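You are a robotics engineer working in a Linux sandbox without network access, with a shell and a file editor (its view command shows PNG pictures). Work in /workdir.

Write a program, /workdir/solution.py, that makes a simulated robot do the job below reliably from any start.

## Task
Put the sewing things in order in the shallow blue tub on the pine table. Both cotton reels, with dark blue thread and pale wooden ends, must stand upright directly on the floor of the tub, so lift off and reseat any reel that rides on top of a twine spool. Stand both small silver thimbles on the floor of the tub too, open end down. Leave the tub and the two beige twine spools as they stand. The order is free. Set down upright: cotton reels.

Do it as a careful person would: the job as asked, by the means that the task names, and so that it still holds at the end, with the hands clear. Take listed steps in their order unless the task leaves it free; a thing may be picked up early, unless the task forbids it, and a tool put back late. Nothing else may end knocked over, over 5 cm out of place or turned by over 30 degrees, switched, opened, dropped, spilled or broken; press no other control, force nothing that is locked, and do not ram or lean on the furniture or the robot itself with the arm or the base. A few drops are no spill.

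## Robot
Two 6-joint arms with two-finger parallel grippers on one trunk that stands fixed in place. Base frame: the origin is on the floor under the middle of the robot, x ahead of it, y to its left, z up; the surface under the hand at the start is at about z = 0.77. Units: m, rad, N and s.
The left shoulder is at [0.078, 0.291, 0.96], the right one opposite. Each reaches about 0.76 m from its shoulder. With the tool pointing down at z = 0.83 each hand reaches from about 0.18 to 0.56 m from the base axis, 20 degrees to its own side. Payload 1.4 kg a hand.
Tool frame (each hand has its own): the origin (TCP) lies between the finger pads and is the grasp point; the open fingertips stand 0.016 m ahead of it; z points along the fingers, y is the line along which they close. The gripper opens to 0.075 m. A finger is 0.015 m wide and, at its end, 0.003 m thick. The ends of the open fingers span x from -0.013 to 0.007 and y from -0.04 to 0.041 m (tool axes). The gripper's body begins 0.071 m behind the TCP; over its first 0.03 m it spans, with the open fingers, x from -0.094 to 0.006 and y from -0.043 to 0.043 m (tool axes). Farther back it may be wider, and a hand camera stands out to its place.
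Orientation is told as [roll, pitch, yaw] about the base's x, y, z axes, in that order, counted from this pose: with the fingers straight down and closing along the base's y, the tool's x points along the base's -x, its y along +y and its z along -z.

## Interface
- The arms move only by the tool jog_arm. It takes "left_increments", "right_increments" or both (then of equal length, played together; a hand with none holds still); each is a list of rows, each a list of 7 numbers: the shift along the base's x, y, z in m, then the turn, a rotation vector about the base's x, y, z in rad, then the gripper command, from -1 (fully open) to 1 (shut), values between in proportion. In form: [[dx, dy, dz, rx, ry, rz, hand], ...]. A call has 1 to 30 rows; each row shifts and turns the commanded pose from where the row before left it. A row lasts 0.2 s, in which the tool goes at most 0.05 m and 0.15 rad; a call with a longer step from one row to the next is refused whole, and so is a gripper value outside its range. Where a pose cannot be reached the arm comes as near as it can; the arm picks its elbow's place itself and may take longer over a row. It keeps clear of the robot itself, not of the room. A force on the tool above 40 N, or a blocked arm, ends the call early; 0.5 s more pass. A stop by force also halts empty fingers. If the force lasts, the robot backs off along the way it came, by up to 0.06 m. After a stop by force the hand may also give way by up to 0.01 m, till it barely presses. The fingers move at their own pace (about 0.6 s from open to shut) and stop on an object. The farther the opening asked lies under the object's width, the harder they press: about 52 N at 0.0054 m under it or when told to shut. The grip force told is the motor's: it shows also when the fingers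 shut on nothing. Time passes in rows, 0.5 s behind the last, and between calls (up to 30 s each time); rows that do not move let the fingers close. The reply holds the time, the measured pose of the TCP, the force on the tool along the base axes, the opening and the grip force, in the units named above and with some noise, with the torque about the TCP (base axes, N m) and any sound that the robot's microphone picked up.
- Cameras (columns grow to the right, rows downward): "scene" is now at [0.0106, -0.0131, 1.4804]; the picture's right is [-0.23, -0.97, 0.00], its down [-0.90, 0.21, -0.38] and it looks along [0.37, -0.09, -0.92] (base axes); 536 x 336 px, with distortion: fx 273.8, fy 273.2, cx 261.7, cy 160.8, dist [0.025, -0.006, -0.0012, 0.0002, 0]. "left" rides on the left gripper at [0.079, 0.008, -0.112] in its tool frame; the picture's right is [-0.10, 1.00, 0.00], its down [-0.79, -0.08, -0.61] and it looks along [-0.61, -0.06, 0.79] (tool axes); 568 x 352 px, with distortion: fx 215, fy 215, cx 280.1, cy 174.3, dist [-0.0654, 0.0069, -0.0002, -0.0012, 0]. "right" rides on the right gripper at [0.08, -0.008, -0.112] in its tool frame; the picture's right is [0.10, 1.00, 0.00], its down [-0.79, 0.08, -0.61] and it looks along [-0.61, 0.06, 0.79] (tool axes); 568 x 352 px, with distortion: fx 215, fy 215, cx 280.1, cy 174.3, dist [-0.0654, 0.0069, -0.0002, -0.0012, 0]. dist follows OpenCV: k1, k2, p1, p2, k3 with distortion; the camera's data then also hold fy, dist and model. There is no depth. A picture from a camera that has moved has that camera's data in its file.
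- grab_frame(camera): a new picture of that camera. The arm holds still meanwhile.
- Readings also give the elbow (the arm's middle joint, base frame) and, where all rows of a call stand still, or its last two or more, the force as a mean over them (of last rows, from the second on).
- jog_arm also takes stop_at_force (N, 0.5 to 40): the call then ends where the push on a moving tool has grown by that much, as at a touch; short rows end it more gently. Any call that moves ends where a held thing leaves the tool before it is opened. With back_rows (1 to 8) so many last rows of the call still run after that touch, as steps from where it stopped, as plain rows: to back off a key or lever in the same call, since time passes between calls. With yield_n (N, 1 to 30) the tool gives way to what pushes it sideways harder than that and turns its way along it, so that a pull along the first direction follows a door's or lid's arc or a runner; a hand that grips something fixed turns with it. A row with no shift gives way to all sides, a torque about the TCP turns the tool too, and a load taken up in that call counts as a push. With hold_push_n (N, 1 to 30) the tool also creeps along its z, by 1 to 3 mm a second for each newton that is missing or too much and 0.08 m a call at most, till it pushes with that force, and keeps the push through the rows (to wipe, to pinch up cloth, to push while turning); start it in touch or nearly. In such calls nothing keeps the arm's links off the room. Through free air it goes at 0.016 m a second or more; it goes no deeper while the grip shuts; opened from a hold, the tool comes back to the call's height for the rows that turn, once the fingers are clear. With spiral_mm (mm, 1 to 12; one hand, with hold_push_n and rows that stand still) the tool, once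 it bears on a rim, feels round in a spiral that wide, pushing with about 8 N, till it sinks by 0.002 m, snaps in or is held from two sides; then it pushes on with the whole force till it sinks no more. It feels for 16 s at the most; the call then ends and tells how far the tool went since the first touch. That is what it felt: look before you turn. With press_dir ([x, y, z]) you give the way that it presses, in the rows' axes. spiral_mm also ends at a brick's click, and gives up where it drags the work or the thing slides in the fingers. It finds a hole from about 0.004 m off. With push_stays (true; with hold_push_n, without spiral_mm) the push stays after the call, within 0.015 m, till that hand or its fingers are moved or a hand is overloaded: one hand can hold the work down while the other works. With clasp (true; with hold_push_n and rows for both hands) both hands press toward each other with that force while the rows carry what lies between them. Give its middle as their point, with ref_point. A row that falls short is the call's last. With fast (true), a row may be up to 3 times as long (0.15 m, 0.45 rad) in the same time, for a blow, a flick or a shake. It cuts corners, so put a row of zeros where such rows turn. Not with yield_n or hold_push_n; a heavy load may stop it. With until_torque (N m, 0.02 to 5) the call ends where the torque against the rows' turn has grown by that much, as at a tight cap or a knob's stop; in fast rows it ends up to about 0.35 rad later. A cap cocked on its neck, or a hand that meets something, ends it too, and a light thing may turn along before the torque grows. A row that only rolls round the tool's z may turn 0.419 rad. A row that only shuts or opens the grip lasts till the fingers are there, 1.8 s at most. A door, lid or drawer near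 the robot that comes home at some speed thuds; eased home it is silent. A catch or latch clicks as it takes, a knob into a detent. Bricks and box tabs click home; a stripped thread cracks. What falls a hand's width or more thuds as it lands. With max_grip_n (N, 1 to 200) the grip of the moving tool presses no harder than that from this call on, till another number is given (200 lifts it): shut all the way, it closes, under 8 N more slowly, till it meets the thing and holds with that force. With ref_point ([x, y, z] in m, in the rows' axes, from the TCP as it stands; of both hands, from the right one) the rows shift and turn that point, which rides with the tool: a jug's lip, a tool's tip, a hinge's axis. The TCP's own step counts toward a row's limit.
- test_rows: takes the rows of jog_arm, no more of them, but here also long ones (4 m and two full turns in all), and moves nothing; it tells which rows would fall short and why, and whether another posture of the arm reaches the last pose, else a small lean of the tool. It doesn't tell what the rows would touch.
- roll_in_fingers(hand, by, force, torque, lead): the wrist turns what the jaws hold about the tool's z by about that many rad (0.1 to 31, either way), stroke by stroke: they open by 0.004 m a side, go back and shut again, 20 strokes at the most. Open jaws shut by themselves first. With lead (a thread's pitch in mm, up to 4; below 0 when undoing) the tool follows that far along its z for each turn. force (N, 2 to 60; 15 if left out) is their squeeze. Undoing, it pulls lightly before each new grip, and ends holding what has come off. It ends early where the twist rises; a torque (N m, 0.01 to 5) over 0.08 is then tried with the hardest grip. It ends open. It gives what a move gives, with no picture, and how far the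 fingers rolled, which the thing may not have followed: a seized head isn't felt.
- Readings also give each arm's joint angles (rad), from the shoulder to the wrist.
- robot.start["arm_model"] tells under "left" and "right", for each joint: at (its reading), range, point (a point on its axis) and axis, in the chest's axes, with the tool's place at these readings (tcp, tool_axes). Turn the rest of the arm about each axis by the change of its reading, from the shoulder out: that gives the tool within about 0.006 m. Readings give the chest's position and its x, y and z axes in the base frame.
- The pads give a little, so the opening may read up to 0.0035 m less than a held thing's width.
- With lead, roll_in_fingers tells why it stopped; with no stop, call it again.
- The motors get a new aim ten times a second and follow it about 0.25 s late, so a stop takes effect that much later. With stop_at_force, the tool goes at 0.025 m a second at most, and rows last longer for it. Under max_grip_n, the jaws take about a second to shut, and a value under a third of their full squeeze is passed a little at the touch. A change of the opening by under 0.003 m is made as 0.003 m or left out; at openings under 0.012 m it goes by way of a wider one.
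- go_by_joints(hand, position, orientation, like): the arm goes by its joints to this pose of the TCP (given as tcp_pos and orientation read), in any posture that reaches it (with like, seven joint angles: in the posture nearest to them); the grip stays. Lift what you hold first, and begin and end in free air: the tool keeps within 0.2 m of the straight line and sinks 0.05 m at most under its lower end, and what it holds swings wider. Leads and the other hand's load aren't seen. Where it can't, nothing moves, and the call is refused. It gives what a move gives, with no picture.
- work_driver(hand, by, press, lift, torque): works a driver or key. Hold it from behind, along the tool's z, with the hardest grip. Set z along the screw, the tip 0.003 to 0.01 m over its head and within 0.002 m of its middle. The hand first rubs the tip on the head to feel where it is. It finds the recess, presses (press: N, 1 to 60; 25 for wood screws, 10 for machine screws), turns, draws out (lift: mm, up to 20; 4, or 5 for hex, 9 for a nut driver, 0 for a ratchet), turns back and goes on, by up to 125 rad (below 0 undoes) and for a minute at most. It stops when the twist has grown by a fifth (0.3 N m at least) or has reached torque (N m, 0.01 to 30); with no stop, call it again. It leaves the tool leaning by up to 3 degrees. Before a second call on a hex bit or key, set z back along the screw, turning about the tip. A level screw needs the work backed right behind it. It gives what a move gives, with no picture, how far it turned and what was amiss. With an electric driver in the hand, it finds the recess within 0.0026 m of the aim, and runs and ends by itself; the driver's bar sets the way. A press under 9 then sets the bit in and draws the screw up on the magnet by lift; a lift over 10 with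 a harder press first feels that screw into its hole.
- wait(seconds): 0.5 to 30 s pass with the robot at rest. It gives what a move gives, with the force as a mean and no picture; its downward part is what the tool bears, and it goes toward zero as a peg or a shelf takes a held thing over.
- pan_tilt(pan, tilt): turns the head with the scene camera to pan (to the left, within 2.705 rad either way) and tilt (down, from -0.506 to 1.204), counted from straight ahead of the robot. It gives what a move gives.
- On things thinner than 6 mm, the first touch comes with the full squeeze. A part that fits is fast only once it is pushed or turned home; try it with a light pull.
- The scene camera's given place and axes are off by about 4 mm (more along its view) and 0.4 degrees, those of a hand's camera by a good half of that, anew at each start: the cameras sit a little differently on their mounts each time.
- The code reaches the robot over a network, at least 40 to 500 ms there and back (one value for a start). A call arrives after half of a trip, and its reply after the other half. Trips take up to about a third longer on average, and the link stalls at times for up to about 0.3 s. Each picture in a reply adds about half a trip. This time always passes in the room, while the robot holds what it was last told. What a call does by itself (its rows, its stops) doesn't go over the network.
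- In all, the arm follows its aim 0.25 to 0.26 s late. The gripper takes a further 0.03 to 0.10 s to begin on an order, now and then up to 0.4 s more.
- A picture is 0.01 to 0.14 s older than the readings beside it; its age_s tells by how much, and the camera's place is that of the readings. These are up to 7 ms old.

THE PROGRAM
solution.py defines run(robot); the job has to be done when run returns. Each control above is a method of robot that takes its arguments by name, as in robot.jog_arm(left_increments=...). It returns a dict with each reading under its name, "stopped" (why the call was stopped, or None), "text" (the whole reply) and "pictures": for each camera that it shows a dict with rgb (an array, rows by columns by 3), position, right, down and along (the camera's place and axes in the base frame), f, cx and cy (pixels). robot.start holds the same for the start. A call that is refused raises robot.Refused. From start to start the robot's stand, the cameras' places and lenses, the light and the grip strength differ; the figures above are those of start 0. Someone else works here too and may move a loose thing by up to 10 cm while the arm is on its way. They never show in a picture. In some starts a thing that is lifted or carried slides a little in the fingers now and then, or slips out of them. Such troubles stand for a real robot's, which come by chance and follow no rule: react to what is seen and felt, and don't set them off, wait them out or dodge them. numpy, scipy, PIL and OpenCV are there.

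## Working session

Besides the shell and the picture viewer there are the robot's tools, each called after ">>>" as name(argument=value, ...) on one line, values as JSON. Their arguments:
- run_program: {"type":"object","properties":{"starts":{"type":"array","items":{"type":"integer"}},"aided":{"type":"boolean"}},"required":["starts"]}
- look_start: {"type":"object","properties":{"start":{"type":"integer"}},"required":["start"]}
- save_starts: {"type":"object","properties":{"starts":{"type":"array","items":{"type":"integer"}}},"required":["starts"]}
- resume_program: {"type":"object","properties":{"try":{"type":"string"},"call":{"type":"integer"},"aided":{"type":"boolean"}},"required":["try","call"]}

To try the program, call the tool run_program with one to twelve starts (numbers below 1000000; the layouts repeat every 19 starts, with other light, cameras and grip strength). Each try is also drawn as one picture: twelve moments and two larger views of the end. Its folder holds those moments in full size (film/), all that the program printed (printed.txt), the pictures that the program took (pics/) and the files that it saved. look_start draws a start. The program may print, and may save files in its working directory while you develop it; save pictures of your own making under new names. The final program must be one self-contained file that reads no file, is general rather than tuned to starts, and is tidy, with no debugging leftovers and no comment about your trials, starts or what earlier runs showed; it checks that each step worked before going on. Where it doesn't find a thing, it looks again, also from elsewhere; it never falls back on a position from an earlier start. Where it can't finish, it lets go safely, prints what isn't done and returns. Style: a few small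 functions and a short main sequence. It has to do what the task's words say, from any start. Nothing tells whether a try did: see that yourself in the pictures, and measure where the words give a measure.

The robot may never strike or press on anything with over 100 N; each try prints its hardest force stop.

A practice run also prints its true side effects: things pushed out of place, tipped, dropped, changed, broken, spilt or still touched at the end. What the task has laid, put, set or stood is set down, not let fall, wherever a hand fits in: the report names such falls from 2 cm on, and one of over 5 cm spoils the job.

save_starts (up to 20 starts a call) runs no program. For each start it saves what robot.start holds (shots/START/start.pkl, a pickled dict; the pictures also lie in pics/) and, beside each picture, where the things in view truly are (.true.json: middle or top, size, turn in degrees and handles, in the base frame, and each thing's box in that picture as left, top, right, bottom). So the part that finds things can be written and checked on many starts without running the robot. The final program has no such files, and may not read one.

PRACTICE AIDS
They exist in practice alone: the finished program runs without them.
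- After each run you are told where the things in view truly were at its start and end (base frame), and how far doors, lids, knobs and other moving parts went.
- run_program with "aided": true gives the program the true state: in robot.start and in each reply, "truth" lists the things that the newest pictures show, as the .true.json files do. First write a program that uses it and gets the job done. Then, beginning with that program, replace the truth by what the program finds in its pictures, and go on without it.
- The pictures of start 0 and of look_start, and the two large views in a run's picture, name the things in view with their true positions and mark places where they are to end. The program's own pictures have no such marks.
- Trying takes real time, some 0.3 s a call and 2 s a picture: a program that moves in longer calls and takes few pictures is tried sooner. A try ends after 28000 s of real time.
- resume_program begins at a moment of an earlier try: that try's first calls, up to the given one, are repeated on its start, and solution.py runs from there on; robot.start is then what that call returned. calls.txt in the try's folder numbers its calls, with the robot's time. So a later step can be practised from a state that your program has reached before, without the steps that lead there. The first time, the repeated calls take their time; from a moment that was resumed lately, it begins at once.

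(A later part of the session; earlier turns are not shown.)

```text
truly, at the end (base frame, m): cotton reel middle [0.478, 0.04, 0.79], turned 90.0 degrees; tablet tub top [0.45, 0.04, 0.774], turned 90.0 degrees; cotton reel middle [0.419, 0.041, 0.79], turned 99.0 degrees; thimble middle [0.477, 0.091, 0.785], turned 84.0 degrees; thimble middle [0.42, 0.088, 0.785], turned 79.0 degrees; tablet tub middle [0.45, 0.04, 0.785], turned 90.0 degrees; twine spool middle [0.418, -0.012, 0.792], turned 90.0 degrees
.06 [ 1.8 -1.   1.4] [-2.3 -1.   2.7]
121.5 left pos [0.4877 0.1994 0.8133] gap 0.0416 0.0 F [0.3, 0.9, 1.5] []
122.8 left pos [0.488  0.1998 0.8   ] gap 0.0416 0.0 F [0.1, 0.1, 2.6] []
124.0 left pos [0.4866 0.2004 0.7915] gap 0.0416 0.0 F [0.0, -0.6, 2.4] []
grasp err [-0.3908  0.0168 -0.0117]
  look 61 0.07 [ 1.7 -1.   1.3] [-2.3 -1.   2.7]
127.3 left pos [0.4864 0.2006 0.791 ] gap 0.0158 14.3 F [-2.5, 1.1, 2.5] []
  look 60 0.06 [ 1.4 -1.1  1.3] [-2.3 -1.   2.6]
TRUE {'name': 'thimble', 'centre': [0.49, 0.2, 0.781], 'size': [0.019, 0.019, 0.022], 'yaw': 90.0, 'tilt': 0, 'foot_top_z': [0.77, 0.792]}
129.4 left pos [0.4846 0.2016 0.8423] gap 0.0158 14.8 F [0.8, 0.2, -1.7] []
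  look 70 0.06 [ 1.6 -0.6  0.9] [-2.2 -1.   2.7]
TRUE {'name': 'thimble', 'centre': [0.488, 0.201, 0.831], 'size': [0.019, 0.019, 0.022], 'yaw': 90.0, 'tilt': 1, 'foot_top_z': [0.82, 0.843]}
132.1 left pos [0.4168 0.0909 0.8474] gap 0.0158 14.3 F [3.7, -1.7, 0.2] []
  look 105 0.1 [ 0.1 -2.3  0.1] [-2.4 -0.8  2.9]
TRUE {'name': 'thimble', 'centre': [0.419, 0.087, 0.836], 'size': [0.019, 0.019, 0.022], 'yaw': 80.0, 'tilt': 1, 'foot_top_z': [0.825, 0.848]}
133.9 left pos [0.4172 0.0898 0.8292] gap 0.0158 13.9 F [-0.9, 0.4, 1.5] []
  look 67 0.1 [-0.4 -2.8  0.9] [-2.3 -0.9  2.9]
135.7 left pos [0.4155 0.0915 0.8135] gap 0.0158 13.8 F [-6.2, 3.2, 0.3] []
137.0 left pos [0.4168 0.0901 0.8049] gap 0.0158 14.2 F [-0.8, 0.7, 1.3] []
138.4 left pos [0.4176 0.0905 0.7964] gap 0.0158 13.9 F [-0.2, -0.9, 1.4] []
  look 54 0.09 [-1.2 -3.7  0.5] [-2.4 -1.   2.8]
TRUE {'name': 'thimble', 'centre': [0.421, 0.087, 0.786], 'size': [0.019, 0.019, 0.022], 'yaw': 79.0, 'tilt': 1, 'foot_top_z': [0.775, 0.797]} slot [0.42  0.09  0.774]
140.1 left pos [0.4157 0.09   0.7938] gap 0.0296 0.2 F [-0.2, -0.2, 0.5] []
  look 35 0.14 [-1.  -3.5  0.4] [-2.4 -1.1  2.8]
TRUE {'name': 'thimble', 'centre': [0.42, 0.088, 0.785], 'size': [0.019, 0.019, 0.022], 'yaw': 79.0, 'tilt': 0, 'foot_top_z': [0.774, 0.796]}
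142.6 left pos [0.4148 0.0901 0.8726] gap 0.0296 0.1 F [-0.6, -0.2, -2.0] []
144.2 left pos [0.415  0.0905 0.8748] gap 0.0747 0.2 F [-1.2, -0.2, -1.6] []
  look 145 0.08 [-1.7 -3.4 -0.2] [-2.3 -1.2  2.8]
145.3 left pos [0.4136 0.0904 0.8746] gap 0.0747 0.0 F [-0.2, 0.3, -2.7] []
147.7 left pos [0.2806 0.3595 0.975 ] gap 0.0747 0.1 F [-0.7, -2.3, -3.5] []
[('cotton reel', [0.478, 0.04, 0.79], 0), ('cotton reel', [0.419, 0.041, 0.79], 0), ('thimble', [0.477, 0.091, 0.785], 0), ('thimble', [0.42, 0.088, 0.785], 0)]

start 5: the program ran to its end; ended at 143 s after 134 calls; force stops 0; side effects: none; picture: runs/007_start5/film.png
truly, at the start (base frame, m): cotton reel middle [0.368, -0.062, 0.826], turned 90.0 degrees; tablet tub top [0.4, -0.01, 0.774], turned 90.0 degrees; cotton reel middle [0.32, -0.17, 0.786], turned 90.0 degrees; thimble middle [0.34, 0.15, 0.781], turned 90.0 degrees; thimble middle [0.44, 0.15, 0.781], turned 90.0 degrees; twine spool middle [0.368, -0.062, 0.792], turned 90.0 degrees; twine spool middle [0.432, -0.062, 0.792], turned 90.0 degrees; tablet tub middle [0.4, -0.01, 0.785], turned 90.0 degrees
truly, at the end (base frame, m): cotton reel middle [0.429, -0.013, 0.79], turned 88.0 degrees; tablet tub top [0.4, -0.01, 0.774], turned 90.0 degrees; cotton reel middle [0.37, -0.01, 0.79], turned 105.0 degrees; thimble middle [0.429, 0.04, 0.785], turned 85.0 degrees; thimble middle [0.37, 0.04, 0.785], turned 79.0 degrees; twine spool middle [0.368, -0.062, 0.792], turned 90.0 degrees; twine spool middle [0.432, -0.063, 0.792], turned 91.0 degrees; tablet tub middle [0.4, -0.01, 0.785], turned 90.0 degrees
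67 0.06 [ 2.4  3.8 -2.8] [ 3.3  0.7 -1.6]
117.7 left pos [0.4374 0.15   0.8138] gap 0.0428 0.0 F [0.4, -0.1, 0.7] []
119.2 left pos [0.437  0.1504 0.8007] gap 0.0428 0.0 F [0.6, 0.4, 1.8] []
120.3 left pos [0.4357 0.151  0.7902] gap 0.0428 0.1 F [-1.3, 1.0, 1.3] []
grasp err [-1.419   0.3507 -1.3359]
  look 57 0.05 [ 1.7  3.4 -2.5] [ 3.3  0.8 -1.7]
123.6 left pos [0.4355 0.1506 0.7896] gap 0.0163 14.3 F [-1.7, 1.2, 1.3] []
  look 67 0.04 [ 1.8  4.1 -2.6] [ 3.3  0.8 -1.8]
TRUE {'name': 'thimble', 'centre': [0.44, 0.15, 0.781], 'size': [0.019, 0.019, 0.022], 'yaw': 90.0, 'tilt': 0, 'foot_top_z': [0.77, 0.792]}
125.6 left pos [0.4337 0.1533 0.8435] gap 0.0163 13.9 F [1.2, 0.1, -2.6] []
  look 64 0.04 [ 1.1  3.2 -2.8] [ 3.4  0.8 -1.9]
TRUE {'name': 'thimble', 'centre': [0.437, 0.151, 0.834], 'size': [0.019, 0.019, 0.022], 'yaw': 90.0, 'tilt': 0, 'foot_top_z': [0.823, 0.845]}
128.3 left pos [0.3638 0.0462 0.8468] gap 0.0163 13.9 F [-1.5, 1.4, -1.3] []
  look 112 0.2 [ 5.4  6.9 -2.9] [ 3.9  0.2 -1.5]
TRUE {'name': 'thimble', 'centre': [0.371, 0.048, 0.837], 'size': [0.019, 0.019, 0.022], 'yaw': 79.0, 'tilt': 1, 'foot_top_z': [0.826, 0.849]}
129.9 left pos [0.3685 0.0434 0.8286] gap 0.0163 14.2 F [0.4, -0.1, 1.2] []
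  look 98 0.25 [ 5.9  7.3 -2.9] [ 4.1  0.3 -1.4]
131.6 left pos [0.3657 0.0435 0.8133] gap 0.0163 14.5 F [0.0, 0.7, 1.4] []
132.9 left pos [0.3658 0.0423 0.8015] gap 0.0163 14.6 F [-0.1, 0.7, 1.4] []
134.1 left pos [0.3664 0.0417 0.7941] gap 0.0163 14.0 F [-0.6, -0.2, 1.1] []
  look 64 0.1 [ 5.9  9.1 -2.6] [ 4.1  0.3 -1.5]
TRUE {'name': 'thimble', 'centre': [0.37, 0.04, 0.785], 'size': [0.019, 0.019, 0.022], 'yaw': 79.0, 'tilt': 1, 'foot_top_z': [0.774, 0.796]} slot [0.37  0.04  0.774]
135.8 left pos [0.3658 0.0434 0.7938] gap 0.0303 0.0 F [-1.5, 1.6, 1.1] []
  look 46 0.07 [ 5.9  8.9 -2.6] [ 4.   0.3 -1.4]
TRUE {'name': 'thimble', 'centre': [0.37, 0.04, 0.785], 'size': [0.019, 0.019, 0.022], 'yaw': 79.0, 'tilt': 0, 'foot_top_z': [0.774, 0.796]}
138.3 left pos [0.3638 0.0468 0.8731] gap 0.0303 0.1 F [-1.9, 1.8, -2.9] []
139.8 left pos [0.3639 0.0466 0.8741] gap 0.0748 0.1 F [1.2, -0.2, -3.2] []
  look 142 0.11 [ 6.1  6.4 -4.3] [ 3.8  0.1 -1.7]
140.9 left pos [0.3622 0.0471 0.8735] gap 0.0748 0.1 F [0.8, -0.9, -2.1] []
143.3 left pos [0.2795 0.361  0.9795] gap 0.0748 0.2 F [-1.5, -1.1, -1.6] []
[('cotton reel', [0.429, -0.013, 0.79], 0), ('cotton reel', [0.37, -0.01, 0.79], 0), ('thimble', [0.429, 0.04, 0.785], 0), ('thimble', [0.37, 0.04, 0.785], 0)]

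start 6: the program ran to its end; ended at 179 s after 134 calls; force stops 0; side effects: none; picture: runs/007_start6/film.png
truly, at the start (base frame, m): cotton reel middle [0.468, -0.062, 0.826], turned 90.0 degrees; tablet tub top [0.5, -0.01, 0.774], turned 90.0 degrees; cotton reel middle [0.42, -0.17, 0.786], turned 90.0 degrees; thimble middle [0.44, 0.15, 0.781], turned 90.0 degrees; thimble middle [0.54, 0.15, 0.781], turned 90.0 degrees; twine spool middle [0.468, -0.062, 0.792], turned 90.0 degrees; tablet tub middle [0.5, -0.01, 0.785], turned 90.0 degrees; twine spool middle [0.532, -0.062, 0.792], turned 90.0 degrees
truly, at the end (base frame, m): cotton reel middle [0.528, -0.008, 0.79], turned 91.0 degrees; tablet tub top [0.499, -0.007, 0.774], turned 90.0 degrees; cotton reel middle [0.47, -0.01, 0.79], turned 102.0 degrees; thimble middle [0.522, 0.047, 0.785], turned 86.0 degrees; thimble middle [0.471, 0.043, 0.785], turned 80.0 degrees; twine spool middle [0.468, -0.06, 0.792], turned 90.0 degrees; twine spool middle [0.531, -0.059, 0.792], turned 90.0 degrees
3, 0.8] []
  look 127 0.09 [ 1.4 -0.2 -1.5] [0.8 0.2 0.9]
147.5 left pos [0.5372 0.1505 0.8133] gap 0.0418 0.1 F [-1.9, 1.2, 1.0] []
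149.1 left pos [0.5378 0.1499 0.8001] gap 0.0418 0.1 F [0.3, 0.8, 1.3] []
150.4 left pos [0.5363 0.1507 0.7921] gap 0.0418 0.1 F [0.6, 0.3, 2.5] []
grasp err [-0.7336  0.1521  0.5554]
  look 92 0.08 [ 2.8 -0.7 -2.2] [0.6 0.3 0.8]
154.3 left pos [0.5375 0.1505 0.7901] gap 0.0159 13.9 F [-2.3, 1.9, 0.7] []
  look 75 0.09 [ 2.9 -0.5 -2.7] [0.5 0.2 0.7]
TRUE {'name': 'thimble', 'centre': [0.54, 0.152, 0.781], 'size': [0.019, 0.019, 0.022], 'yaw': 89.0, 'tilt': 0, 'foot_top_z': [0.77, 0.792]}
156.8 left pos [0.5346 0.1523 0.8402] gap 0.0159 14.1 F [0.5, -0.7, -1.4] []
  look 150 0.12 [ 1.9 -0.7 -3.3] [ 0.6 -0.   0.6]
TRUE {'name': 'thimble', 'centre': [0.537, 0.153, 0.831], 'size': [0.019, 0.019, 0.022], 'yaw': 89.0, 'tilt': 1, 'foot_top_z': [0.819, 0.842]}
160.0 left pos [0.4674 0.0465 0.8434] gap 0.0159 14.2 F [8.7, -4.3, -1.0] []
  look 193 0.14 [ 1.5  1.7 -2.9] [1.1 0.1 1. ]
TRUE {'name': 'thimble', 'centre': [0.471, 0.049, 0.834], 'size': [0.019, 0.019, 0.022], 'yaw': 81.0, 'tilt': 1, 'foot_top_z': [0.823, 0.845]}
162.1 left pos [0.47   0.0453 0.8309] gap 0.0159 14.6 F [-0.7, 0.2, 1.2] []
  look 190 0.12 [ 1.8  1.6 -2. ] [1.3 0.2 1.1]
164.5 left pos [0.4674 0.0431 0.8134] gap 0.0159 14.3 F [0.0, 0.8, 1.3] []
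166.1 left pos [0.4661 0.0431 0.8013] gap 0.0159 14.2 F [-0.4, 0.1, 1.1] []
167.5 left pos [0.4665 0.0439 0.795 ] gap 0.0159 14.6 F [0.1, 0.2, 2.5] []
  look 195 0.15 [ 1.1  1.8 -1.9] [1.4 0.2 1. ]
TRUE {'name': 'thimble', 'centre': [0.471, 0.043, 0.785], 'size': [0.019, 0.019, 0.022], 'yaw': 80.0, 'tilt': 0, 'foot_top_z': [0.774, 0.796]} slot [0.469 0.043 0.774]
169.6 left pos [0.4655 0.0437 0.794 ] gap 0.03 0.1 F [-0.2, -0.6, 1.4] []
  look 179 0.16 [ 1.   2.2 -1.7] [1.5 0.4 1.2]
TRUE {'name': 'thimble', 'centre': [0.471, 0.043, 0.785], 'size': [0.019, 0.019, 0.022], 'yaw': 80.0, 'tilt': 0, 'foot_top_z': [0.774, 0.796]}
172.6 left pos [0.4636 0.0465 0.8711] gap 0.03 0.1 F [0.5, 0.4, -1.3] []
174.6 left pos [0.4649 0.0455 0.8771] gap 0.0747 0.0 F [2.6, -1.3, 0.5] []
  look 227 0.1 [ 1.7  0.8 -2.7] [1.3 0.4 1. ]
176.1 left pos [0.4658 0.0444 0.8762] gap 0.0747 0.1 F [2.6, -1.5, 0.1] []
178.9 left pos [0.2782 0.359  0.9771] gap 0.0747 0.0 F [-0.7, -0.9, -1.5] []
[('cotton reel', [0.528, -0.008, 0.79], 0), ('cotton reel', [0.47, -0.01, 0.79], 0), ('thimble', [0.522, 0.047, 0.785], 0), ('thimble', [0.471, 0.043, 0.785], 0)]

start 7: the program ran to its end; ended at 172 s after 134 calls; force stops 0; side effects: none; picture: runs/007_start7/film.png
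truly, at the start (base frame, m): cotton reel middle [0.418, -0.062, 0.826], turned 90.0 degrees; tablet tub top [0.45, -0.01, 0.774], turned 90.0 degrees; cotton reel middle [0.37, -0.17, 0.786], turned 90.0 degrees; thimble middle [0.39, 0.15, 0.781], turned 90.0 degrees; thimble middle [0.49, 0.15, 0.781], turned 90.0 degrees; twine spool middle [0.418, -0.062, 0.792], turned 90.0 degrees; twine spool middle [0.482, -0.062, 0.792], turned 90.0 degrees; tablet tub middle [0.45, -0.01, 0.785], turned 90.0 degrees
truly, at the end (base frame, m): cotton reel middle [0.482, -0.011, 0.79], turned 85.0 degrees; tablet tub top [0.449, -0.01, 0.774], turned 91.0 degrees; cotton reel middle [0.42, -0.011, 0.79], turned 97.0 degrees; thimble middle [0.477, 0.043, 0.785], turned 86.0 degrees; thimble middle [0.421, 0.037, 0.785], turned 81.0 degrees; twine spool middle [0.418, -0.063, 0.792], turned 91.0 degrees; twine spool middle [0.482, -0.062, 0.792], turned 91.0 degrees; tablet tub middle [0.449, -0.01, 0.785], turned 91.0 degrees
2] []
  look 71 0.07 [4.4 1.1 1. ] [ 1.  -0.2 -4.1]
141.0 left pos [0.4869 0.1506 0.8134] gap 0.0413 0.1 F [-2.0, 1.4, 1.4] []
142.5 left pos [0.4892 0.1498 0.801 ] gap 0.0413 0.1 F [0.7, 0.3, 0.9] []
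143.8 left pos [0.4871 0.1505 0.7912] gap 0.0413 0.1 F [-0.7, -0.1, 1.8] []
grasp err [ 0.0675 -0.118  -0.3381]
  look 54 0.05 [4.3 2.  0.8] [ 0.8 -0.2 -4.2]
147.5 left pos [0.4859 0.1522 0.7871] gap 0.0169 10.7 F [-2.8, 0.4, 1.9] []
  look 59 0.05 [4.  1.1 0.8] [ 0.9 -0.2 -4.2]
TRUE {'name': 'thimble', 'centre': [0.491, 0.151, 0.781], 'size': [0.019, 0.019, 0.022], 'yaw': 90.0, 'tilt': 0, 'foot_top_z': [0.77, 0.792]}
150.0 left pos [0.482  0.1533 0.8387] gap 0.0169 10.4 F [-0.4, 0.4, -3.4] []
  look 44 0.05 [3.  0.1 0.6] [ 0.9 -0.2 -4.3]
TRUE {'name': 'thimble', 'centre': [0.486, 0.151, 0.831], 'size': [0.019, 0.019, 0.022], 'yaw': 90.0, 'tilt': 0, 'foot_top_z': [0.82, 0.842]}
153.1 left pos [0.4144 0.0473 0.8436] gap 0.0169 10.7 F [1.2, -0.3, -1.1] []
  look 60 0.12 [ 3.   2.5 -0.4] [ 1.1 -0.1 -3.9]
TRUE {'name': 'thimble', 'centre': [0.421, 0.047, 0.836], 'size': [0.019, 0.019, 0.022], 'yaw': 80.0, 'tilt': 1, 'foot_top_z': [0.825, 0.847]}
155.2 left pos [0.4168 0.0446 0.8269] gap 0.0169 10.9 F [-0.3, 1.8, 1.6] []
  look 52 0.09 [3.3 3.4 0.7] [ 1.  -0.5 -4.2]
157.4 left pos [0.4126 0.0432 0.8083] gap 0.0169 10.3 F [0.0, -0.2, 0.3] []
159.0 left pos [0.4167 0.0413 0.801 ] gap 0.0169 10.3 F [0.9, -0.3, 1.6] []
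160.5 left pos [0.4156 0.0417 0.7922] gap 0.0169 10.9 F [-0.3, 1.3, 3.2] []
  look 45 0.1 [3.  4.1 0.4] [ 0.9 -0.6 -4.3]
TRUE {'name': 'thimble', 'centre': [0.422, 0.038, 0.785], 'size': [0.019, 0.019, 0.022], 'yaw': 80.0, 'tilt': 1, 'foot_top_z': [0.774, 0.796]} slot [0.419 0.041 0.774]
162.8 left pos [0.4154 0.0427 0.7917] gap 0.0296 0.0 F [-2.0, 2.1, 2.0] []
  look 38 0.05 [3.3 4.6 0.4] [ 1.1 -0.7 -4.3]
TRUE {'name': 'thimble', 'centre': [0.422, 0.037, 0.785], 'size': [0.019, 0.019, 0.022], 'yaw': 80.0, 'tilt': 0, 'foot_top_z': [0.774, 0.796]}
165.7 left pos [0.4147 0.0448 0.8724] gap 0.0296 0.1 F [1.5, -0.4, -2.6] []
167.6 left pos [0.4164 0.0444 0.8753] gap 0.0741 0.0 F [2.8, -2.1, -1.2] []
  look 63 0.07 [2.7 1.9 0.2] [ 1.  -0.6 -4.5]
169.1 left pos [0.4144 0.0428 0.875 ] gap 0.0741 0.1 F [-1.0, -0.5, -1.3] []
171.8 left pos [0.2773 0.3623 0.9782] gap 0.0741 0.1 F [-0.8, -0.8, -2.6] []
[('cotton reel', [0.482, -0.011, 0.79], 0), ('cotton reel', [0.42, -0.011, 0.79], 0), ('thimble', [0.477, 0.043, 0.785], 0), ('thimble', [0.421, 0.037, 0.785], 0)]

start 8: the program ran to its end; ended at 147 s after 134 calls; force stops 0; side effects: none; picture: runs/007_start8/film.png
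truly, at the start (base frame, m): cotton reel middle [0.418, -0.012, 0.826], turned 90.0 degrees; tablet tub top [0.45, 0.04, 0.774], turned 90.0 degrees; cotton reel middle [0.37, -0.12, 0.786], turned 90.0 degrees; thimble middle [0.39, 0.2, 0.781], turned 90.0 degrees; thimble middle [0.49, 0.2, 0.781], turned 90.0 degrees; tablet tub middle [0.45, 0.04, 0.785], turned 90.0 degrees; twine spool middle [0.418, -0.012, 0.792], turned 90.0 degrees; twine spool middle [0.482, -0.012, 0.792], turned 90.0 degrees
truly, at the end (base frame, m): cotton reel middle [0.478, 0.039, 0.79], turned 88.0 degrees; tablet tub top [0.45, 0.04, 0.774], turned 90.0 degrees; cotton reel middle [0.419, 0.035, 0.79], turned 98.0 degrees; thimble middle [0.475, 0.095, 0.785], turned 84.0 degrees; thimble middle [0.422, 0.092, 0.785], turned 79.0 degrees; tablet tub middle [0.45, 0.04, 0.785], turned 90.0 degrees; twine spool middle [0.419, -0.014, 0.792], turned 90.0 degrees
9 [-3.7 -2.1 -1.3] [-0.2  0.8 -2.5]
121.0 left pos [0.4875 0.2    0.8147] gap 0.0418 0.1 F [-0.4, -0.2, 1.5] []
122.4 left pos [0.4883 0.1998 0.8006] gap 0.0418 0.1 F [-0.6, -0.2, 1.9] []
123.6 left pos [0.486  0.2011 0.7904] gap 0.0418 0.0 F [-0.4, -0.7, 1.8] []
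grasp err [-1.0328  0.6526 -1.0885]
  look 90 0.08 [-2.3 -3.4 -2.3] [-0.3  0.9 -2.5]
126.7 left pos [0.4867 0.1996 0.7882] gap 0.0167 10.0 F [-2.9, 0.0, 1.1] []
  look 89 0.08 [-2.2 -3.4 -2. ] [-0.4  1.  -2.6]
TRUE {'name': 'thimble', 'centre': [0.491, 0.204, 0.781], 'size': [0.019, 0.019, 0.022], 'yaw': 90.0, 'tilt': 0, 'foot_top_z': [0.77, 0.792]}
128.8 left pos [0.4858 0.1999 0.841 ] gap 0.0167 9.5 F [1.3, 0.2, -1.4] []
  look 127 0.1 [-3.  -2.  -2.3] [-0.4  0.8 -2.7]
TRUE {'name': 'thimble', 'centre': [0.49, 0.205, 0.832], 'size': [0.019, 0.019, 0.022], 'yaw': 90.0, 'tilt': 1, 'foot_top_z': [0.821, 0.844]}
131.5 left pos [0.4178 0.0917 0.8433] gap 0.0167 9.3 F [1.9, -0.3, -0.3] []
  look 180 0.1 [-2.4  1.7 -2.8] [ 0.4  1.1 -2.3]
TRUE {'name': 'thimble', 'centre': [0.423, 0.097, 0.835], 'size': [0.019, 0.019, 0.022], 'yaw': 80.0, 'tilt': 1, 'foot_top_z': [0.824, 0.846]}
133.2 left pos [0.4205 0.0913 0.8288] gap 0.0167 9.7 F [0.4, 0.2, 1.8] []
  look 154 0.13 [-2.3  2.1 -2. ] [ 0.7  1.2 -2.2]
135.1 left pos [0.4168 0.0903 0.8114] gap 0.0167 9.4 F [0.7, 0.7, 0.8] []
136.4 left pos [0.4177 0.0897 0.8007] gap 0.0167 9.8 F [0.7, -1.0, 1.7] []
137.8 left pos [0.417  0.0896 0.7931] gap 0.0167 9.5 F [0.3, 0.7, 2.6] []
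  look 147 0.17 [-2.9  2.7 -1.9] [ 0.6  1.1 -2. ]
TRUE {'name': 'thimble', 'centre': [0.422, 0.092, 0.785], 'size': [0.019, 0.019, 0.022], 'yaw': 79.0, 'tilt': 0, 'foot_top_z': [0.774, 0.796]} slot [0.42  0.09  0.774]
139.3 left pos [0.4149 0.0911 0.7917] gap 0.0298 0.0 F [-0.8, 1.3, 1.3] []
  look 122 0.14 [-2.7  3.  -2. ] [ 0.5  1.1 -1.9]
TRUE {'name': 'thimble', 'centre': [0.422, 0.092, 0.785], 'size': [0.019, 0.019, 0.022], 'yaw': 79.0, 'tilt': 0, 'foot_top_z': [0.774, 0.796]}
141.8 left pos [0.4149 0.0931 0.8711] gap 0.0298 0.1 F [3.4, -1.1, -2.1] []
143.6 left pos [0.4156 0.0925 0.8742] gap 0.0744 0.0 F [3.1, -2.0, -1.5] []
  look 201 0.09 [-2.4  1.7 -2.9] [ 0.5  1.2 -2.4]
144.7 left pos [0.4164 0.0925 0.8768] gap 0.0744 0.0 F [-0.3, 0.9, -0.9] []
147.0 left pos [0.2809 0.359  0.9762] gap 0.0744 0.0 F [0.0, -0.8, -2.5] []
[('cotton reel', [0.478, 0.039, 0.79], 0), ('cotton reel', [0.419, 0.035, 0.79], 0), ('thimble', [0.475, 0.095, 0.785], 0), ('thimble', [0.422, 0.092, 0.785], 0)]

start 9: the program ran to its end; ended at 146 s after 134 calls; force stops 0; side effects: none; picture: runs/007_start9/film.png
truly, at the start (base frame, m): cotton reel middle [0.368, -0.062, 0.826], turned 90.0 degrees; tablet tub top [0.4, -0.01, 0.774], turned 90.0 degrees; cotton reel middle [0.32, -0.17, 0.786], turned 90.0 degrees; thimble middle [0.34, 0.15, 0.781], turned 90.0 degrees; thimble middle [0.44, 0.15, 0.781], turned 90.0 degrees; twine spool middle [0.368, -0.062, 0.792], turned 90.0 degrees; twine spool middle [0.432, -0.062, 0.792], turned 90.0 degrees; tablet tub middle [0.4, -0.01, 0.785], turned 90.0 degrees
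truly, at the end (base frame, m): cotton reel middle [0.426, -0.012, 0.79], turned 91.0 degrees; tablet tub top [0.4, -0.01, 0.774], turned 90.0 degrees; cotton reel middle [0.368, -0.009, 0.79], turned 100.0 degrees; thimble middle [0.427, 0.041, 0.785], turned 84.0 degrees; thimble middle [0.369, 0.038, 0.785], turned 79.0 degrees; twine spool middle [0.368, -0.062, 0.792], turned 90.0 degrees; twine spool middle [0.432, -0.062, 0.792], turned 90.0 degrees; tablet tub middle [0.4, -0.01, 0.785], turned 90.0 degrees
8] []
  look 90 0.1 [-0.2  3.3  1.8] [ 1.8 -0.8  0.3]
119.4 left pos [0.4385 0.1496 0.8148] gap 0.0413 0.1 F [1.2, -0.1, 2.5] []
120.8 left pos [0.4362 0.1505 0.8   ] gap 0.0413 0.1 F [0.5, 0.1, 0.8] []
122.0 left pos [0.4372 0.1511 0.7909] gap 0.0413 0.1 F [-0.3, 0.7, 1.1] []
grasp err [ 0.1636  0.405  -0.6032]
  look 61 0.07 [-0.3  3.4  1.5] [ 1.8 -0.7  0.3]
125.1 left pos [0.4369 0.151  0.7899] gap 0.0171 12.9 F [-1.0, 1.1, 1.3] []
  look 67 0.06 [0.  3.3 1.6] [ 1.8 -0.8  0.4]
TRUE {'name': 'thimble', 'centre': [0.44, 0.149, 0.781], 'size': [0.019, 0.019, 0.022], 'yaw': 90.0, 'tilt': 1, 'foot_top_z': [0.77, 0.792]}
127.2 left pos [0.4348 0.1528 0.8427] gap 0.0171 13.0 F [0.3, -0.1, -3.2] []
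  look 86 0.08 [-0.4  2.3  0.9] [ 1.8 -0.7  0.1]
TRUE {'name': 'thimble', 'centre': [0.436, 0.15, 0.833], 'size': [0.019, 0.019, 0.022], 'yaw': 90.0, 'tilt': 1, 'foot_top_z': [0.822, 0.845]}
129.9 left pos [0.3665 0.0427 0.8475] gap 0.0171 12.3 F [-2.4, 3.8, -0.7] []
  look 58 0.18 [0.3 4.4 1.9] [ 1.9 -0.8  0.1]
TRUE {'name': 'thimble', 'centre': [0.37, 0.041, 0.838], 'size': [0.019, 0.019, 0.022], 'yaw': 79.0, 'tilt': 1, 'foot_top_z': [0.827, 0.849]}
131.6 left pos [0.3682 0.0415 0.8279] gap 0.0171 13.1 F [1.6, -0.3, 1.4] []
  look 85 0.18 [2.3 4.3 0.4] [ 1.9 -1.   0.2]
133.3 left pos [0.3673 0.0415 0.813 ] gap 0.0171 12.8 F [-1.3, 1.7, 1.7] []
134.7 left pos [0.3693 0.0401 0.8044] gap 0.0171 12.4 F [-0.2, 0.1, 0.8] []
136.1 left pos [0.3676 0.0412 0.7941] gap 0.0171 13.2 F [0.9, -0.1, 3.1] []
  look 50 0.1 [2.1 6.  0.5] [ 1.7 -1.1  0.3]
TRUE {'name': 'thimble', 'centre': [0.369, 0.038, 0.785], 'size': [0.019, 0.019, 0.022], 'yaw': 79.0, 'tilt': 0, 'foot_top_z': [0.774, 0.796]} slot [0.37  0.04  0.774]
137.8 left pos [0.3667 0.043  0.7928] gap 0.0301 0.3 F [1.3, -0.2, 1.4] []
  look 41 0.07 [1.8 5.8 0.2] [ 1.8 -1.   0.2]
TRUE {'name': 'thimble', 'centre': [0.369, 0.038, 0.785], 'size': [0.019, 0.019, 0.022], 'yaw': 79.0, 'tilt': 0, 'foot_top_z': [0.774, 0.796]}
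140.3 left pos [0.3646 0.0457 0.8732] gap 0.0301 0.2 F [0.2, -0.3, -2.1] []
142.1 left pos [0.3642 0.046  0.8738] gap 0.0745 0.0 F [0.8, 1.5, -1.7] []
  look 79 0.09 [1.5 3.7 0.2] [ 1.7 -1.   0.1]
143.1 left pos [0.3619 0.0459 0.8748] gap 0.0745 0.1 F [0.7, 0.0, -1.6] []
145.5 left pos [0.2813 0.3591 0.9792] gap 0.0745 0.0 F [-0.8, -0.7, -0.2] []
[('cotton reel', [0.426, -0.012, 0.79], 0), ('cotton reel', [0.368, -0.009, 0.79], 0), ('thimble', [0.427, 0.041, 0.785], 0), ('thimble', [0.369, 0.038, 0.785], 0)]

start 10: the program ran to its end; ended at 181 s after 154 calls; force stops 0; side effects: none; picture: runs/007_start10/film.png
truly, at the start (base frame, m): cotton reel middle [0.468, -0.062, 0.826], turned 90.0 degrees; tablet tub top [0.5, -0.01, 0.774], turned 90.0 degrees; cotton reel middle [0.42, -0.17, 0.786], turned 90.0 degrees; thimble middle [0.44, 0.15, 0.781], turned 90.0 degrees; thimble middle [0.54, 0.15, 0.781], turned 90.0 degrees; twine spool middle [0.468, -0.062, 0.792], turned 90.0 degrees; twine spool middle [0.532, -0.062, 0.792], turned 90.0 degrees; tablet tub middle [0.5, -0.01, 0.785], turned 90.0 degrees
truly, at the end (base frame, m): cotton reel middle [0.527, -0.012, 0.79], turned 91.0 degrees; tablet tub top [0.5, -0.01, 0.774], turned 90.0 degrees; cotton reel middle [0.469, -0.016, 0.79], turned 100.0 degrees; thimble middle [0.526, 0.045, 0.785], turned 99.0 degrees; thimble middle [0.471, 0.044, 0.785], turned 81.0 degrees; twine spool middle [0.468, -0.064, 0.792], turned 91.0 degrees; twine spool middle [0.532, -0.062, 0.792], turned 90.0 degrees
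.1  2.1  0.6] [ 1.8  0.3 -1.8]
153.1 left pos [0.5379 0.1508 0.8149] gap 0.0414 0.2 F [0.6, 0.0, 1.2] []
154.5 left pos [0.5355 0.1514 0.7975] gap 0.0414 0.1 F [-2.6, 0.2, 1.5] []
155.7 left pos [0.538  0.1513 0.7907] gap 0.0414 0.1 F [0.8, 1.1, 0.6] []
grasp err [ 0.9675  0.7332 -0.7514]
  look 84 0.05 [-5.   2.6  0.2] [ 1.7  0.4 -1.7]
158.9 left pos [0.5378 0.1515 0.7901] gap 0.0171 12.7 F [-2.8, 1.2, 0.2] []
  look 84 0.04 [-4.8  2.7  0.1] [ 1.7  0.4 -1.7]
TRUE {'name': 'thimble', 'centre': [0.54, 0.154, 0.781], 'size': [0.019, 0.019, 0.022], 'yaw': 91.0, 'tilt': 0, 'foot_top_z': [0.77, 0.792]}
161.2 left pos [0.5358 0.1531 0.84  ] gap 0.0171 12.7 F [-1.1, 0.1, -2.4] []
  look 100 0.07 [-5.1  1.3 -0.2] [ 1.8  0.4 -1.8]
TRUE {'name': 'thimble', 'centre': [0.537, 0.154, 0.83], 'size': [0.019, 0.019, 0.022], 'yaw': 90.0, 'tilt': 1, 'foot_top_z': [0.819, 0.841]}
164.0 left pos [0.4693 0.0434 0.8446] gap 0.0171 12.4 F [3.1, -1.2, -1.0] []
  look 110 0.13 [-3.5  4.6 -1.7] [ 2.3  0.3 -1.7]
TRUE {'name': 'thimble', 'centre': [0.473, 0.049, 0.834], 'size': [0.019, 0.019, 0.022], 'yaw': 81.0, 'tilt': 1, 'foot_top_z': [0.823, 0.845]}
165.9 left pos [0.4714 0.0418 0.8304] gap 0.0171 12.3 F [0.9, 0.6, 1.9] []
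  look 108 0.14 [-2.9  4.9 -1.5] [ 2.3  0.1 -1.6]
167.9 left pos [0.4686 0.0427 0.8153] gap 0.0171 12.2 F [-0.1, 0.9, 2.4] []
169.5 left pos [0.467  0.0429 0.7998] gap 0.0171 11.9 F [-4.4, 2.8, 0.5] []
170.8 left pos [0.4683 0.0417 0.7943] gap 0.0171 12.2 F [0.6, -0.1, 1.0] []
  look 97 0.19 [-3.2  6.1 -1. ] [ 2.4  0.2 -1.5]
TRUE {'name': 'thimble', 'centre': [0.471, 0.044, 0.786], 'size': [0.019, 0.019, 0.022], 'yaw': 81.0, 'tilt': 0, 'foot_top_z': [0.775, 0.797]} slot [0.47  0.04  0.774]
172.6 left pos [0.468  0.043  0.7946] gap 0.0301 0.1 F [-1.5, 1.8, 1.2] []
  look 91 0.11 [-3.3  6.1 -1.1] [ 2.3  0.3 -1.4]
TRUE {'name': 'thimble', 'centre': [0.471, 0.044, 0.785], 'size': [0.019, 0.019, 0.022], 'yaw': 81.0, 'tilt': 0, 'foot_top_z': [0.774, 0.796]}
175.2 left pos [0.4676 0.0445 0.8716] gap 0.0301 0.1 F [3.8, -2.1, -1.0] []
176.9 left pos [0.4675 0.0441 0.8725] gap 0.0742 0.1 F [3.9, -2.1, -1.1] []
  look 163 0.09 [-3.3  3.8 -2.4] [ 2.2  0.2 -1.8]
178.1 left pos [0.4672 0.0419 0.8749] gap 0.0742 0.1 F [5.8, -2.8, -1.3] []
180.7 left pos [0.2833 0.361  0.9746] gap 0.0742 0.1 F [2.0, -0.1, -0.3] []
[('cotton reel', [0.527, -0.012, 0.79], 0), ('cotton reel', [0.469, -0.016, 0.79], 0), ('thimble', [0.526, 0.045, 0.785], 0), ('thimble', [0.471, 0.044, 0.785], 0)]

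start 11: the program ran to its end; ended at 161 s after 134 calls; force stops 0; side effects: none; picture: runs/007_start11/film.png
truly, at the start (base frame, m): cotton reel middle [0.418, -0.062, 0.826], turned 90.0 degrees; tablet tub top [0.45, -0.01, 0.774], turned 90.0 degrees; cotton reel middle [0.37, -0.17, 0.786], turned 90.0 degrees; thimble middle [0.39, 0.15, 0.781], turned 90.0 degrees; thimble middle [0.49, 0.15, 0.781], turned 90.0 degrees; twine spool middle [0.418, -0.062, 0.792], turned 90.0 degrees; twine spool middle [0.482, -0.062, 0.792], turned 90.0 degrees; tablet tub middle [0.45, -0.01, 0.785], turned 90.0 degrees
truly, at the end (base frame, m): cotton reel middle [0.478, -0.01, 0.79], turned 90.0 degrees; tablet tub top [0.45, -0.01, 0.774], turned 90.0 degrees; cotton reel middle [0.423, -0.009, 0.79], turned 100.0 degrees; thimble middle [0.479, 0.042, 0.785], turned 83.0 degrees; thimble middle [0.421, 0.041, 0.785], turned 79.0 degrees; twine spool middle [0.418, -0.062, 0.792], turned 90.0 degrees; twine spool middle [0.482, -0.062, 0.792], turned 90.0 degrees; tablet tub middle [0.45, -0.01, 0.785], turned 90.0 degrees
ook 90 0.06 [-3.3 -0.8 -3. ] [-0.7  0.5  4.7]
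131.4 left pos [0.4869 0.1508 0.814 ] gap 0.0414 0.0 F [-0.2, 0.5, 0.5] []
132.9 left pos [0.4868 0.1509 0.8001] gap 0.0414 0.1 F [-1.0, 0.8, 1.8] []
134.1 left pos [0.4881 0.1495 0.793 ] gap 0.0414 0.0 F [0.5, 1.0, 1.4] []
grasp err [ 1.0056 -1.0702  1.535 ]
  look 62 0.05 [-3.   0.1 -3.3] [-0.8  0.5  4.7]
137.6 left pos [0.4868 0.1512 0.7885] gap 0.0164 11.4 F [-1.3, 0.0, -0.4] []
  look 62 0.05 [-3.4 -0.  -3.6] [-0.7  0.5  4.7]
TRUE {'name': 'thimble', 'centre': [0.49, 0.152, 0.781], 'size': [0.019, 0.019, 0.022], 'yaw': 89.0, 'tilt': 0, 'foot_top_z': [0.77, 0.792]}
139.9 left pos [0.4824 0.1534 0.8388] gap 0.0164 11.2 F [0.0, 0.6, -1.4] []
  look 63 0.05 [-3.7 -0.7 -3.8] [-0.6  0.5  4.6]
TRUE {'name': 'thimble', 'centre': [0.485, 0.154, 0.831], 'size': [0.019, 0.019, 0.022], 'yaw': 89.0, 'tilt': 1, 'foot_top_z': [0.82, 0.842]}
142.9 left pos [0.4154 0.0446 0.8447] gap 0.016 8.8 F [0.1, -0.2, -1.4] []
  look 74 0.12 [-3.9  1.2 -4.1] [-0.6  0.5  4.6]
TRUE {'name': 'thimble', 'centre': [0.419, 0.047, 0.835], 'size': [0.019, 0.019, 0.022], 'yaw': 79.0, 'tilt': 1, 'foot_top_z': [0.824, 0.846]}
144.8 left pos [0.4187 0.0419 0.8283] gap 0.016 8.9 F [0.1, -0.1, 1.8] []
  look 100 0.14 [-3.2  0.9 -4.2] [-0.4  0.4  4.7]
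146.9 left pos [0.4166 0.0417 0.8127] gap 0.016 9.5 F [0.4, -0.5, 1.4] []
148.6 left pos [0.4165 0.0411 0.8015] gap 0.016 8.9 F [0.5, 0.9, 2.0] []
150.0 left pos [0.4179 0.0411 0.7937] gap 0.016 9.2 F [2.3, -1.4, 3.4] []
  look 63 0.09 [-4.2  1.6 -4.3] [-0.5  0.4  4.7]
TRUE {'name': 'thimble', 'centre': [0.421, 0.041, 0.785], 'size': [0.019, 0.019, 0.022], 'yaw': 79.0, 'tilt': 0, 'foot_top_z': [0.774, 0.796]} slot [0.42  0.04  0.774]
151.9 left pos [0.415  0.0428 0.7911] gap 0.0301 0.2 F [0.3, 0.7, 2.0] []
  look 49 0.07 [-3.4  1.8 -4.6] [-0.5  0.3  4.8]
TRUE {'name': 'thimble', 'centre': [0.421, 0.041, 0.785], 'size': [0.019, 0.019, 0.022], 'yaw': 79.0, 'tilt': 0, 'foot_top_z': [0.774, 0.796]}
154.8 left pos [0.4138 0.0448 0.8744] gap 0.0301 0.0 F [7.8, -5.7, -0.2] []
156.7 left pos [0.4144 0.0449 0.876 ] gap 0.0747 0.2 F [2.6, -1.7, -0.3] []
  look 94 0.08 [-3.7  0.4 -4.7] [-0.5  0.4  4.7]
158.1 left pos [0.4139 0.0445 0.876 ] gap 0.0747 0.0 F [3.6, -2.5, -1.1] []
160.5 left pos [0.2787 0.3593 0.9762] gap 0.0747 0.0 F [1.1, 0.8, -1.8] []
[('cotton reel', [0.478, -0.01, 0.79], 0), ('cotton reel', [0.423, -0.009, 0.79], 0), ('thimble', [0.479, 0.042, 0.785], 0), ('thimble', [0.421, 0.041, 0.785], 0)]

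start 12: the program ran to its end; ended at 196 s after 134 calls; force stops 0; side effects: twine spool tipped; twine spool was pushed out of place; picture: runs/007_start12/film.png
truly, at the start (base frame, m): cotton reel middle [0.418, -0.012, 0.826], turned 90.0 degrees; tablet tub top [0.45, 0.04, 0.774], turned 90.0 degrees; cotton reel middle [0.37, -0.12, 0.786], turned 90.0 degrees; thimble middle [0.39, 0.2, 0.781], turned 90.0 degrees; thimble middle [0.49, 0.2, 0.781], turned 90.0 degrees; twine spool middle [0.418, -0.012, 0.792], turned 90.0 degrees; twine spool middle [0.482, -0.012, 0.792], turned 90.0 degrees; tablet tub middle [0.45, 0.04, 0.785], turned 90.0 degrees
truly, at the end (base frame, m): cotton reel middle [0.47, 0.026, 0.79], turned 94.0 degrees; tablet tub top [0.437, 0.021, 0.774], turned 94.0 degrees; cotton reel middle [0.4, 0.014, 0.79], turned 100.0 degrees; thimble middle [0.473, 0.071, 0.785], turned 82.0 degrees; thimble middle [0.412, 0.068, 0.785], turned 79.0 degrees; twine spool middle [0.411, -0.028, 0.792], turned 92.0 degrees; tablet tub middle [0.437, 0.021, 0.785], turned 94.0 degrees; twine spool middle [0.445, -0.04, 0.789], turned 115.0 degrees
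72 0.2014 0.7911] gap 0.0428 0.2 F [-4.1, 0.2, 2.1] ['stops so far: 1']
grasp err [ 0.127   1.0087 -0.4098]
  look 74 0.07 [6.3 1.6 0.8] [ 3.6  0.6 -4. ]
168.9 left pos [0.4878 0.2031 0.7903] gap 0.0167 14.0 F [0.2, 0.0, 1.6] ['stops so far: 1']
  look 74 0.06 [6.3 1.9 0.7] [ 3.6  0.6 -4.1]
TRUE {'name': 'thimble', 'centre': [0.49, 0.202, 0.781], 'size': [0.019, 0.019, 0.022], 'yaw': 91.0, 'tilt': 0, 'foot_top_z': [0.77, 0.792]}
171.7 left pos [0.4844 0.205  0.8442] gap 0.0167 13.8 F [-0.5, 0.2, -1.8] ['stops so far: 1']
  look 91 0.08 [6.5 1.8 0.6] [ 3.6  0.7 -4. ]
TRUE {'name': 'thimble', 'centre': [0.487, 0.205, 0.834], 'size': [0.019, 0.019, 0.022], 'yaw': 91.0, 'tilt': 1, 'foot_top_z': [0.823, 0.845]}
175.4 left pos [0.406  0.0762 0.8479] gap 0.0167 14.1 F [3.7, -1.6, -1.1] ['stops so far: 1']
  look 94 0.17 [ 5.  10.6 -2.9] [ 4.1  0.3 -4.2]
TRUE {'name': 'thimble', 'centre': [0.41, 0.079, 0.837], 'size': [0.019, 0.019, 0.022], 'yaw': 79.0, 'tilt': 2, 'foot_top_z': [0.825, 0.849]}
177.8 left pos [0.4082 0.0756 0.8309] gap 0.0167 14.2 F [0.7, -0.3, 1.2] ['stops so far: 1']
  look 93 0.12 [ 4.8 11.2 -2.8] [ 4.1  0.1 -4.1]
180.4 left pos [0.4042 0.0746 0.8126] gap 0.0167 13.9 F [-0.7, 0.4, 1.7] ['stops so far: 1']
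182.1 left pos [0.4073 0.0739 0.8043] gap 0.0167 14.0 F [-0.1, 0.0, 2.3] ['stops so far: 1']
183.7 left pos [0.4051 0.0744 0.794 ] gap 0.0167 14.1 F [0.0, -0.6, 2.8] ['stops so far: 1']
  look 45 0.09 [ 3.4 13.6 -2.1] [ 3.9  0.2 -4.2]
TRUE {'name': 'thimble', 'centre': [0.412, 0.068, 0.787], 'size': [0.019, 0.019, 0.022], 'yaw': 79.0, 'tilt': 2, 'foot_top_z': [0.776, 0.798]} slot [0.407 0.071 0.774]
186.1 left pos [0.4033 0.0765 0.7945] gap 0.0298 0.1 F [-0.1, 0.8, 1.9] ['stops so far: 1']
  look 46 0.2 [ 4.1 14.  -1.9] [ 4.1  0.3 -4.2]
TRUE {'name': 'thimble', 'centre': [0.412, 0.068, 0.785], 'size': [0.019, 0.019, 0.022], 'yaw': 79.0, 'tilt': 0, 'foot_top_z': [0.774, 0.796]}
189.3 left pos [0.4021 0.0788 0.8731] gap 0.0298 0.1 F [1.0, 1.2, -1.2] ['stops so far: 1']
191.2 left pos [0.4022 0.0792 0.8741] gap 0.0744 0.0 F [1.1, -0.4, -1.6] ['stops so far: 1']
  look 92 0.08 [ 4.6  9.7 -3.6] [ 4.2  0.2 -4.3]
193.0 left pos [0.4017 0.0766 0.8743] gap 0.0744 0.0 F [0.6, 0.7, -1.5] ['stops so far: 1']
195.7 left pos [0.2787 0.3589 0.977 ] gap 0.0744 0.0 F [0.1, 0.2, -2.2] ['stops so far: 1']
[('cotton reel', [0.47, 0.026, 0.79], 0), ('cotton reel', [0.4, 0.014, 0.79], 0), ('thimble', [0.473, 0.071, 0.785], 0), ('thimble', [0.412, 0.068, 0.785], 0)]
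```

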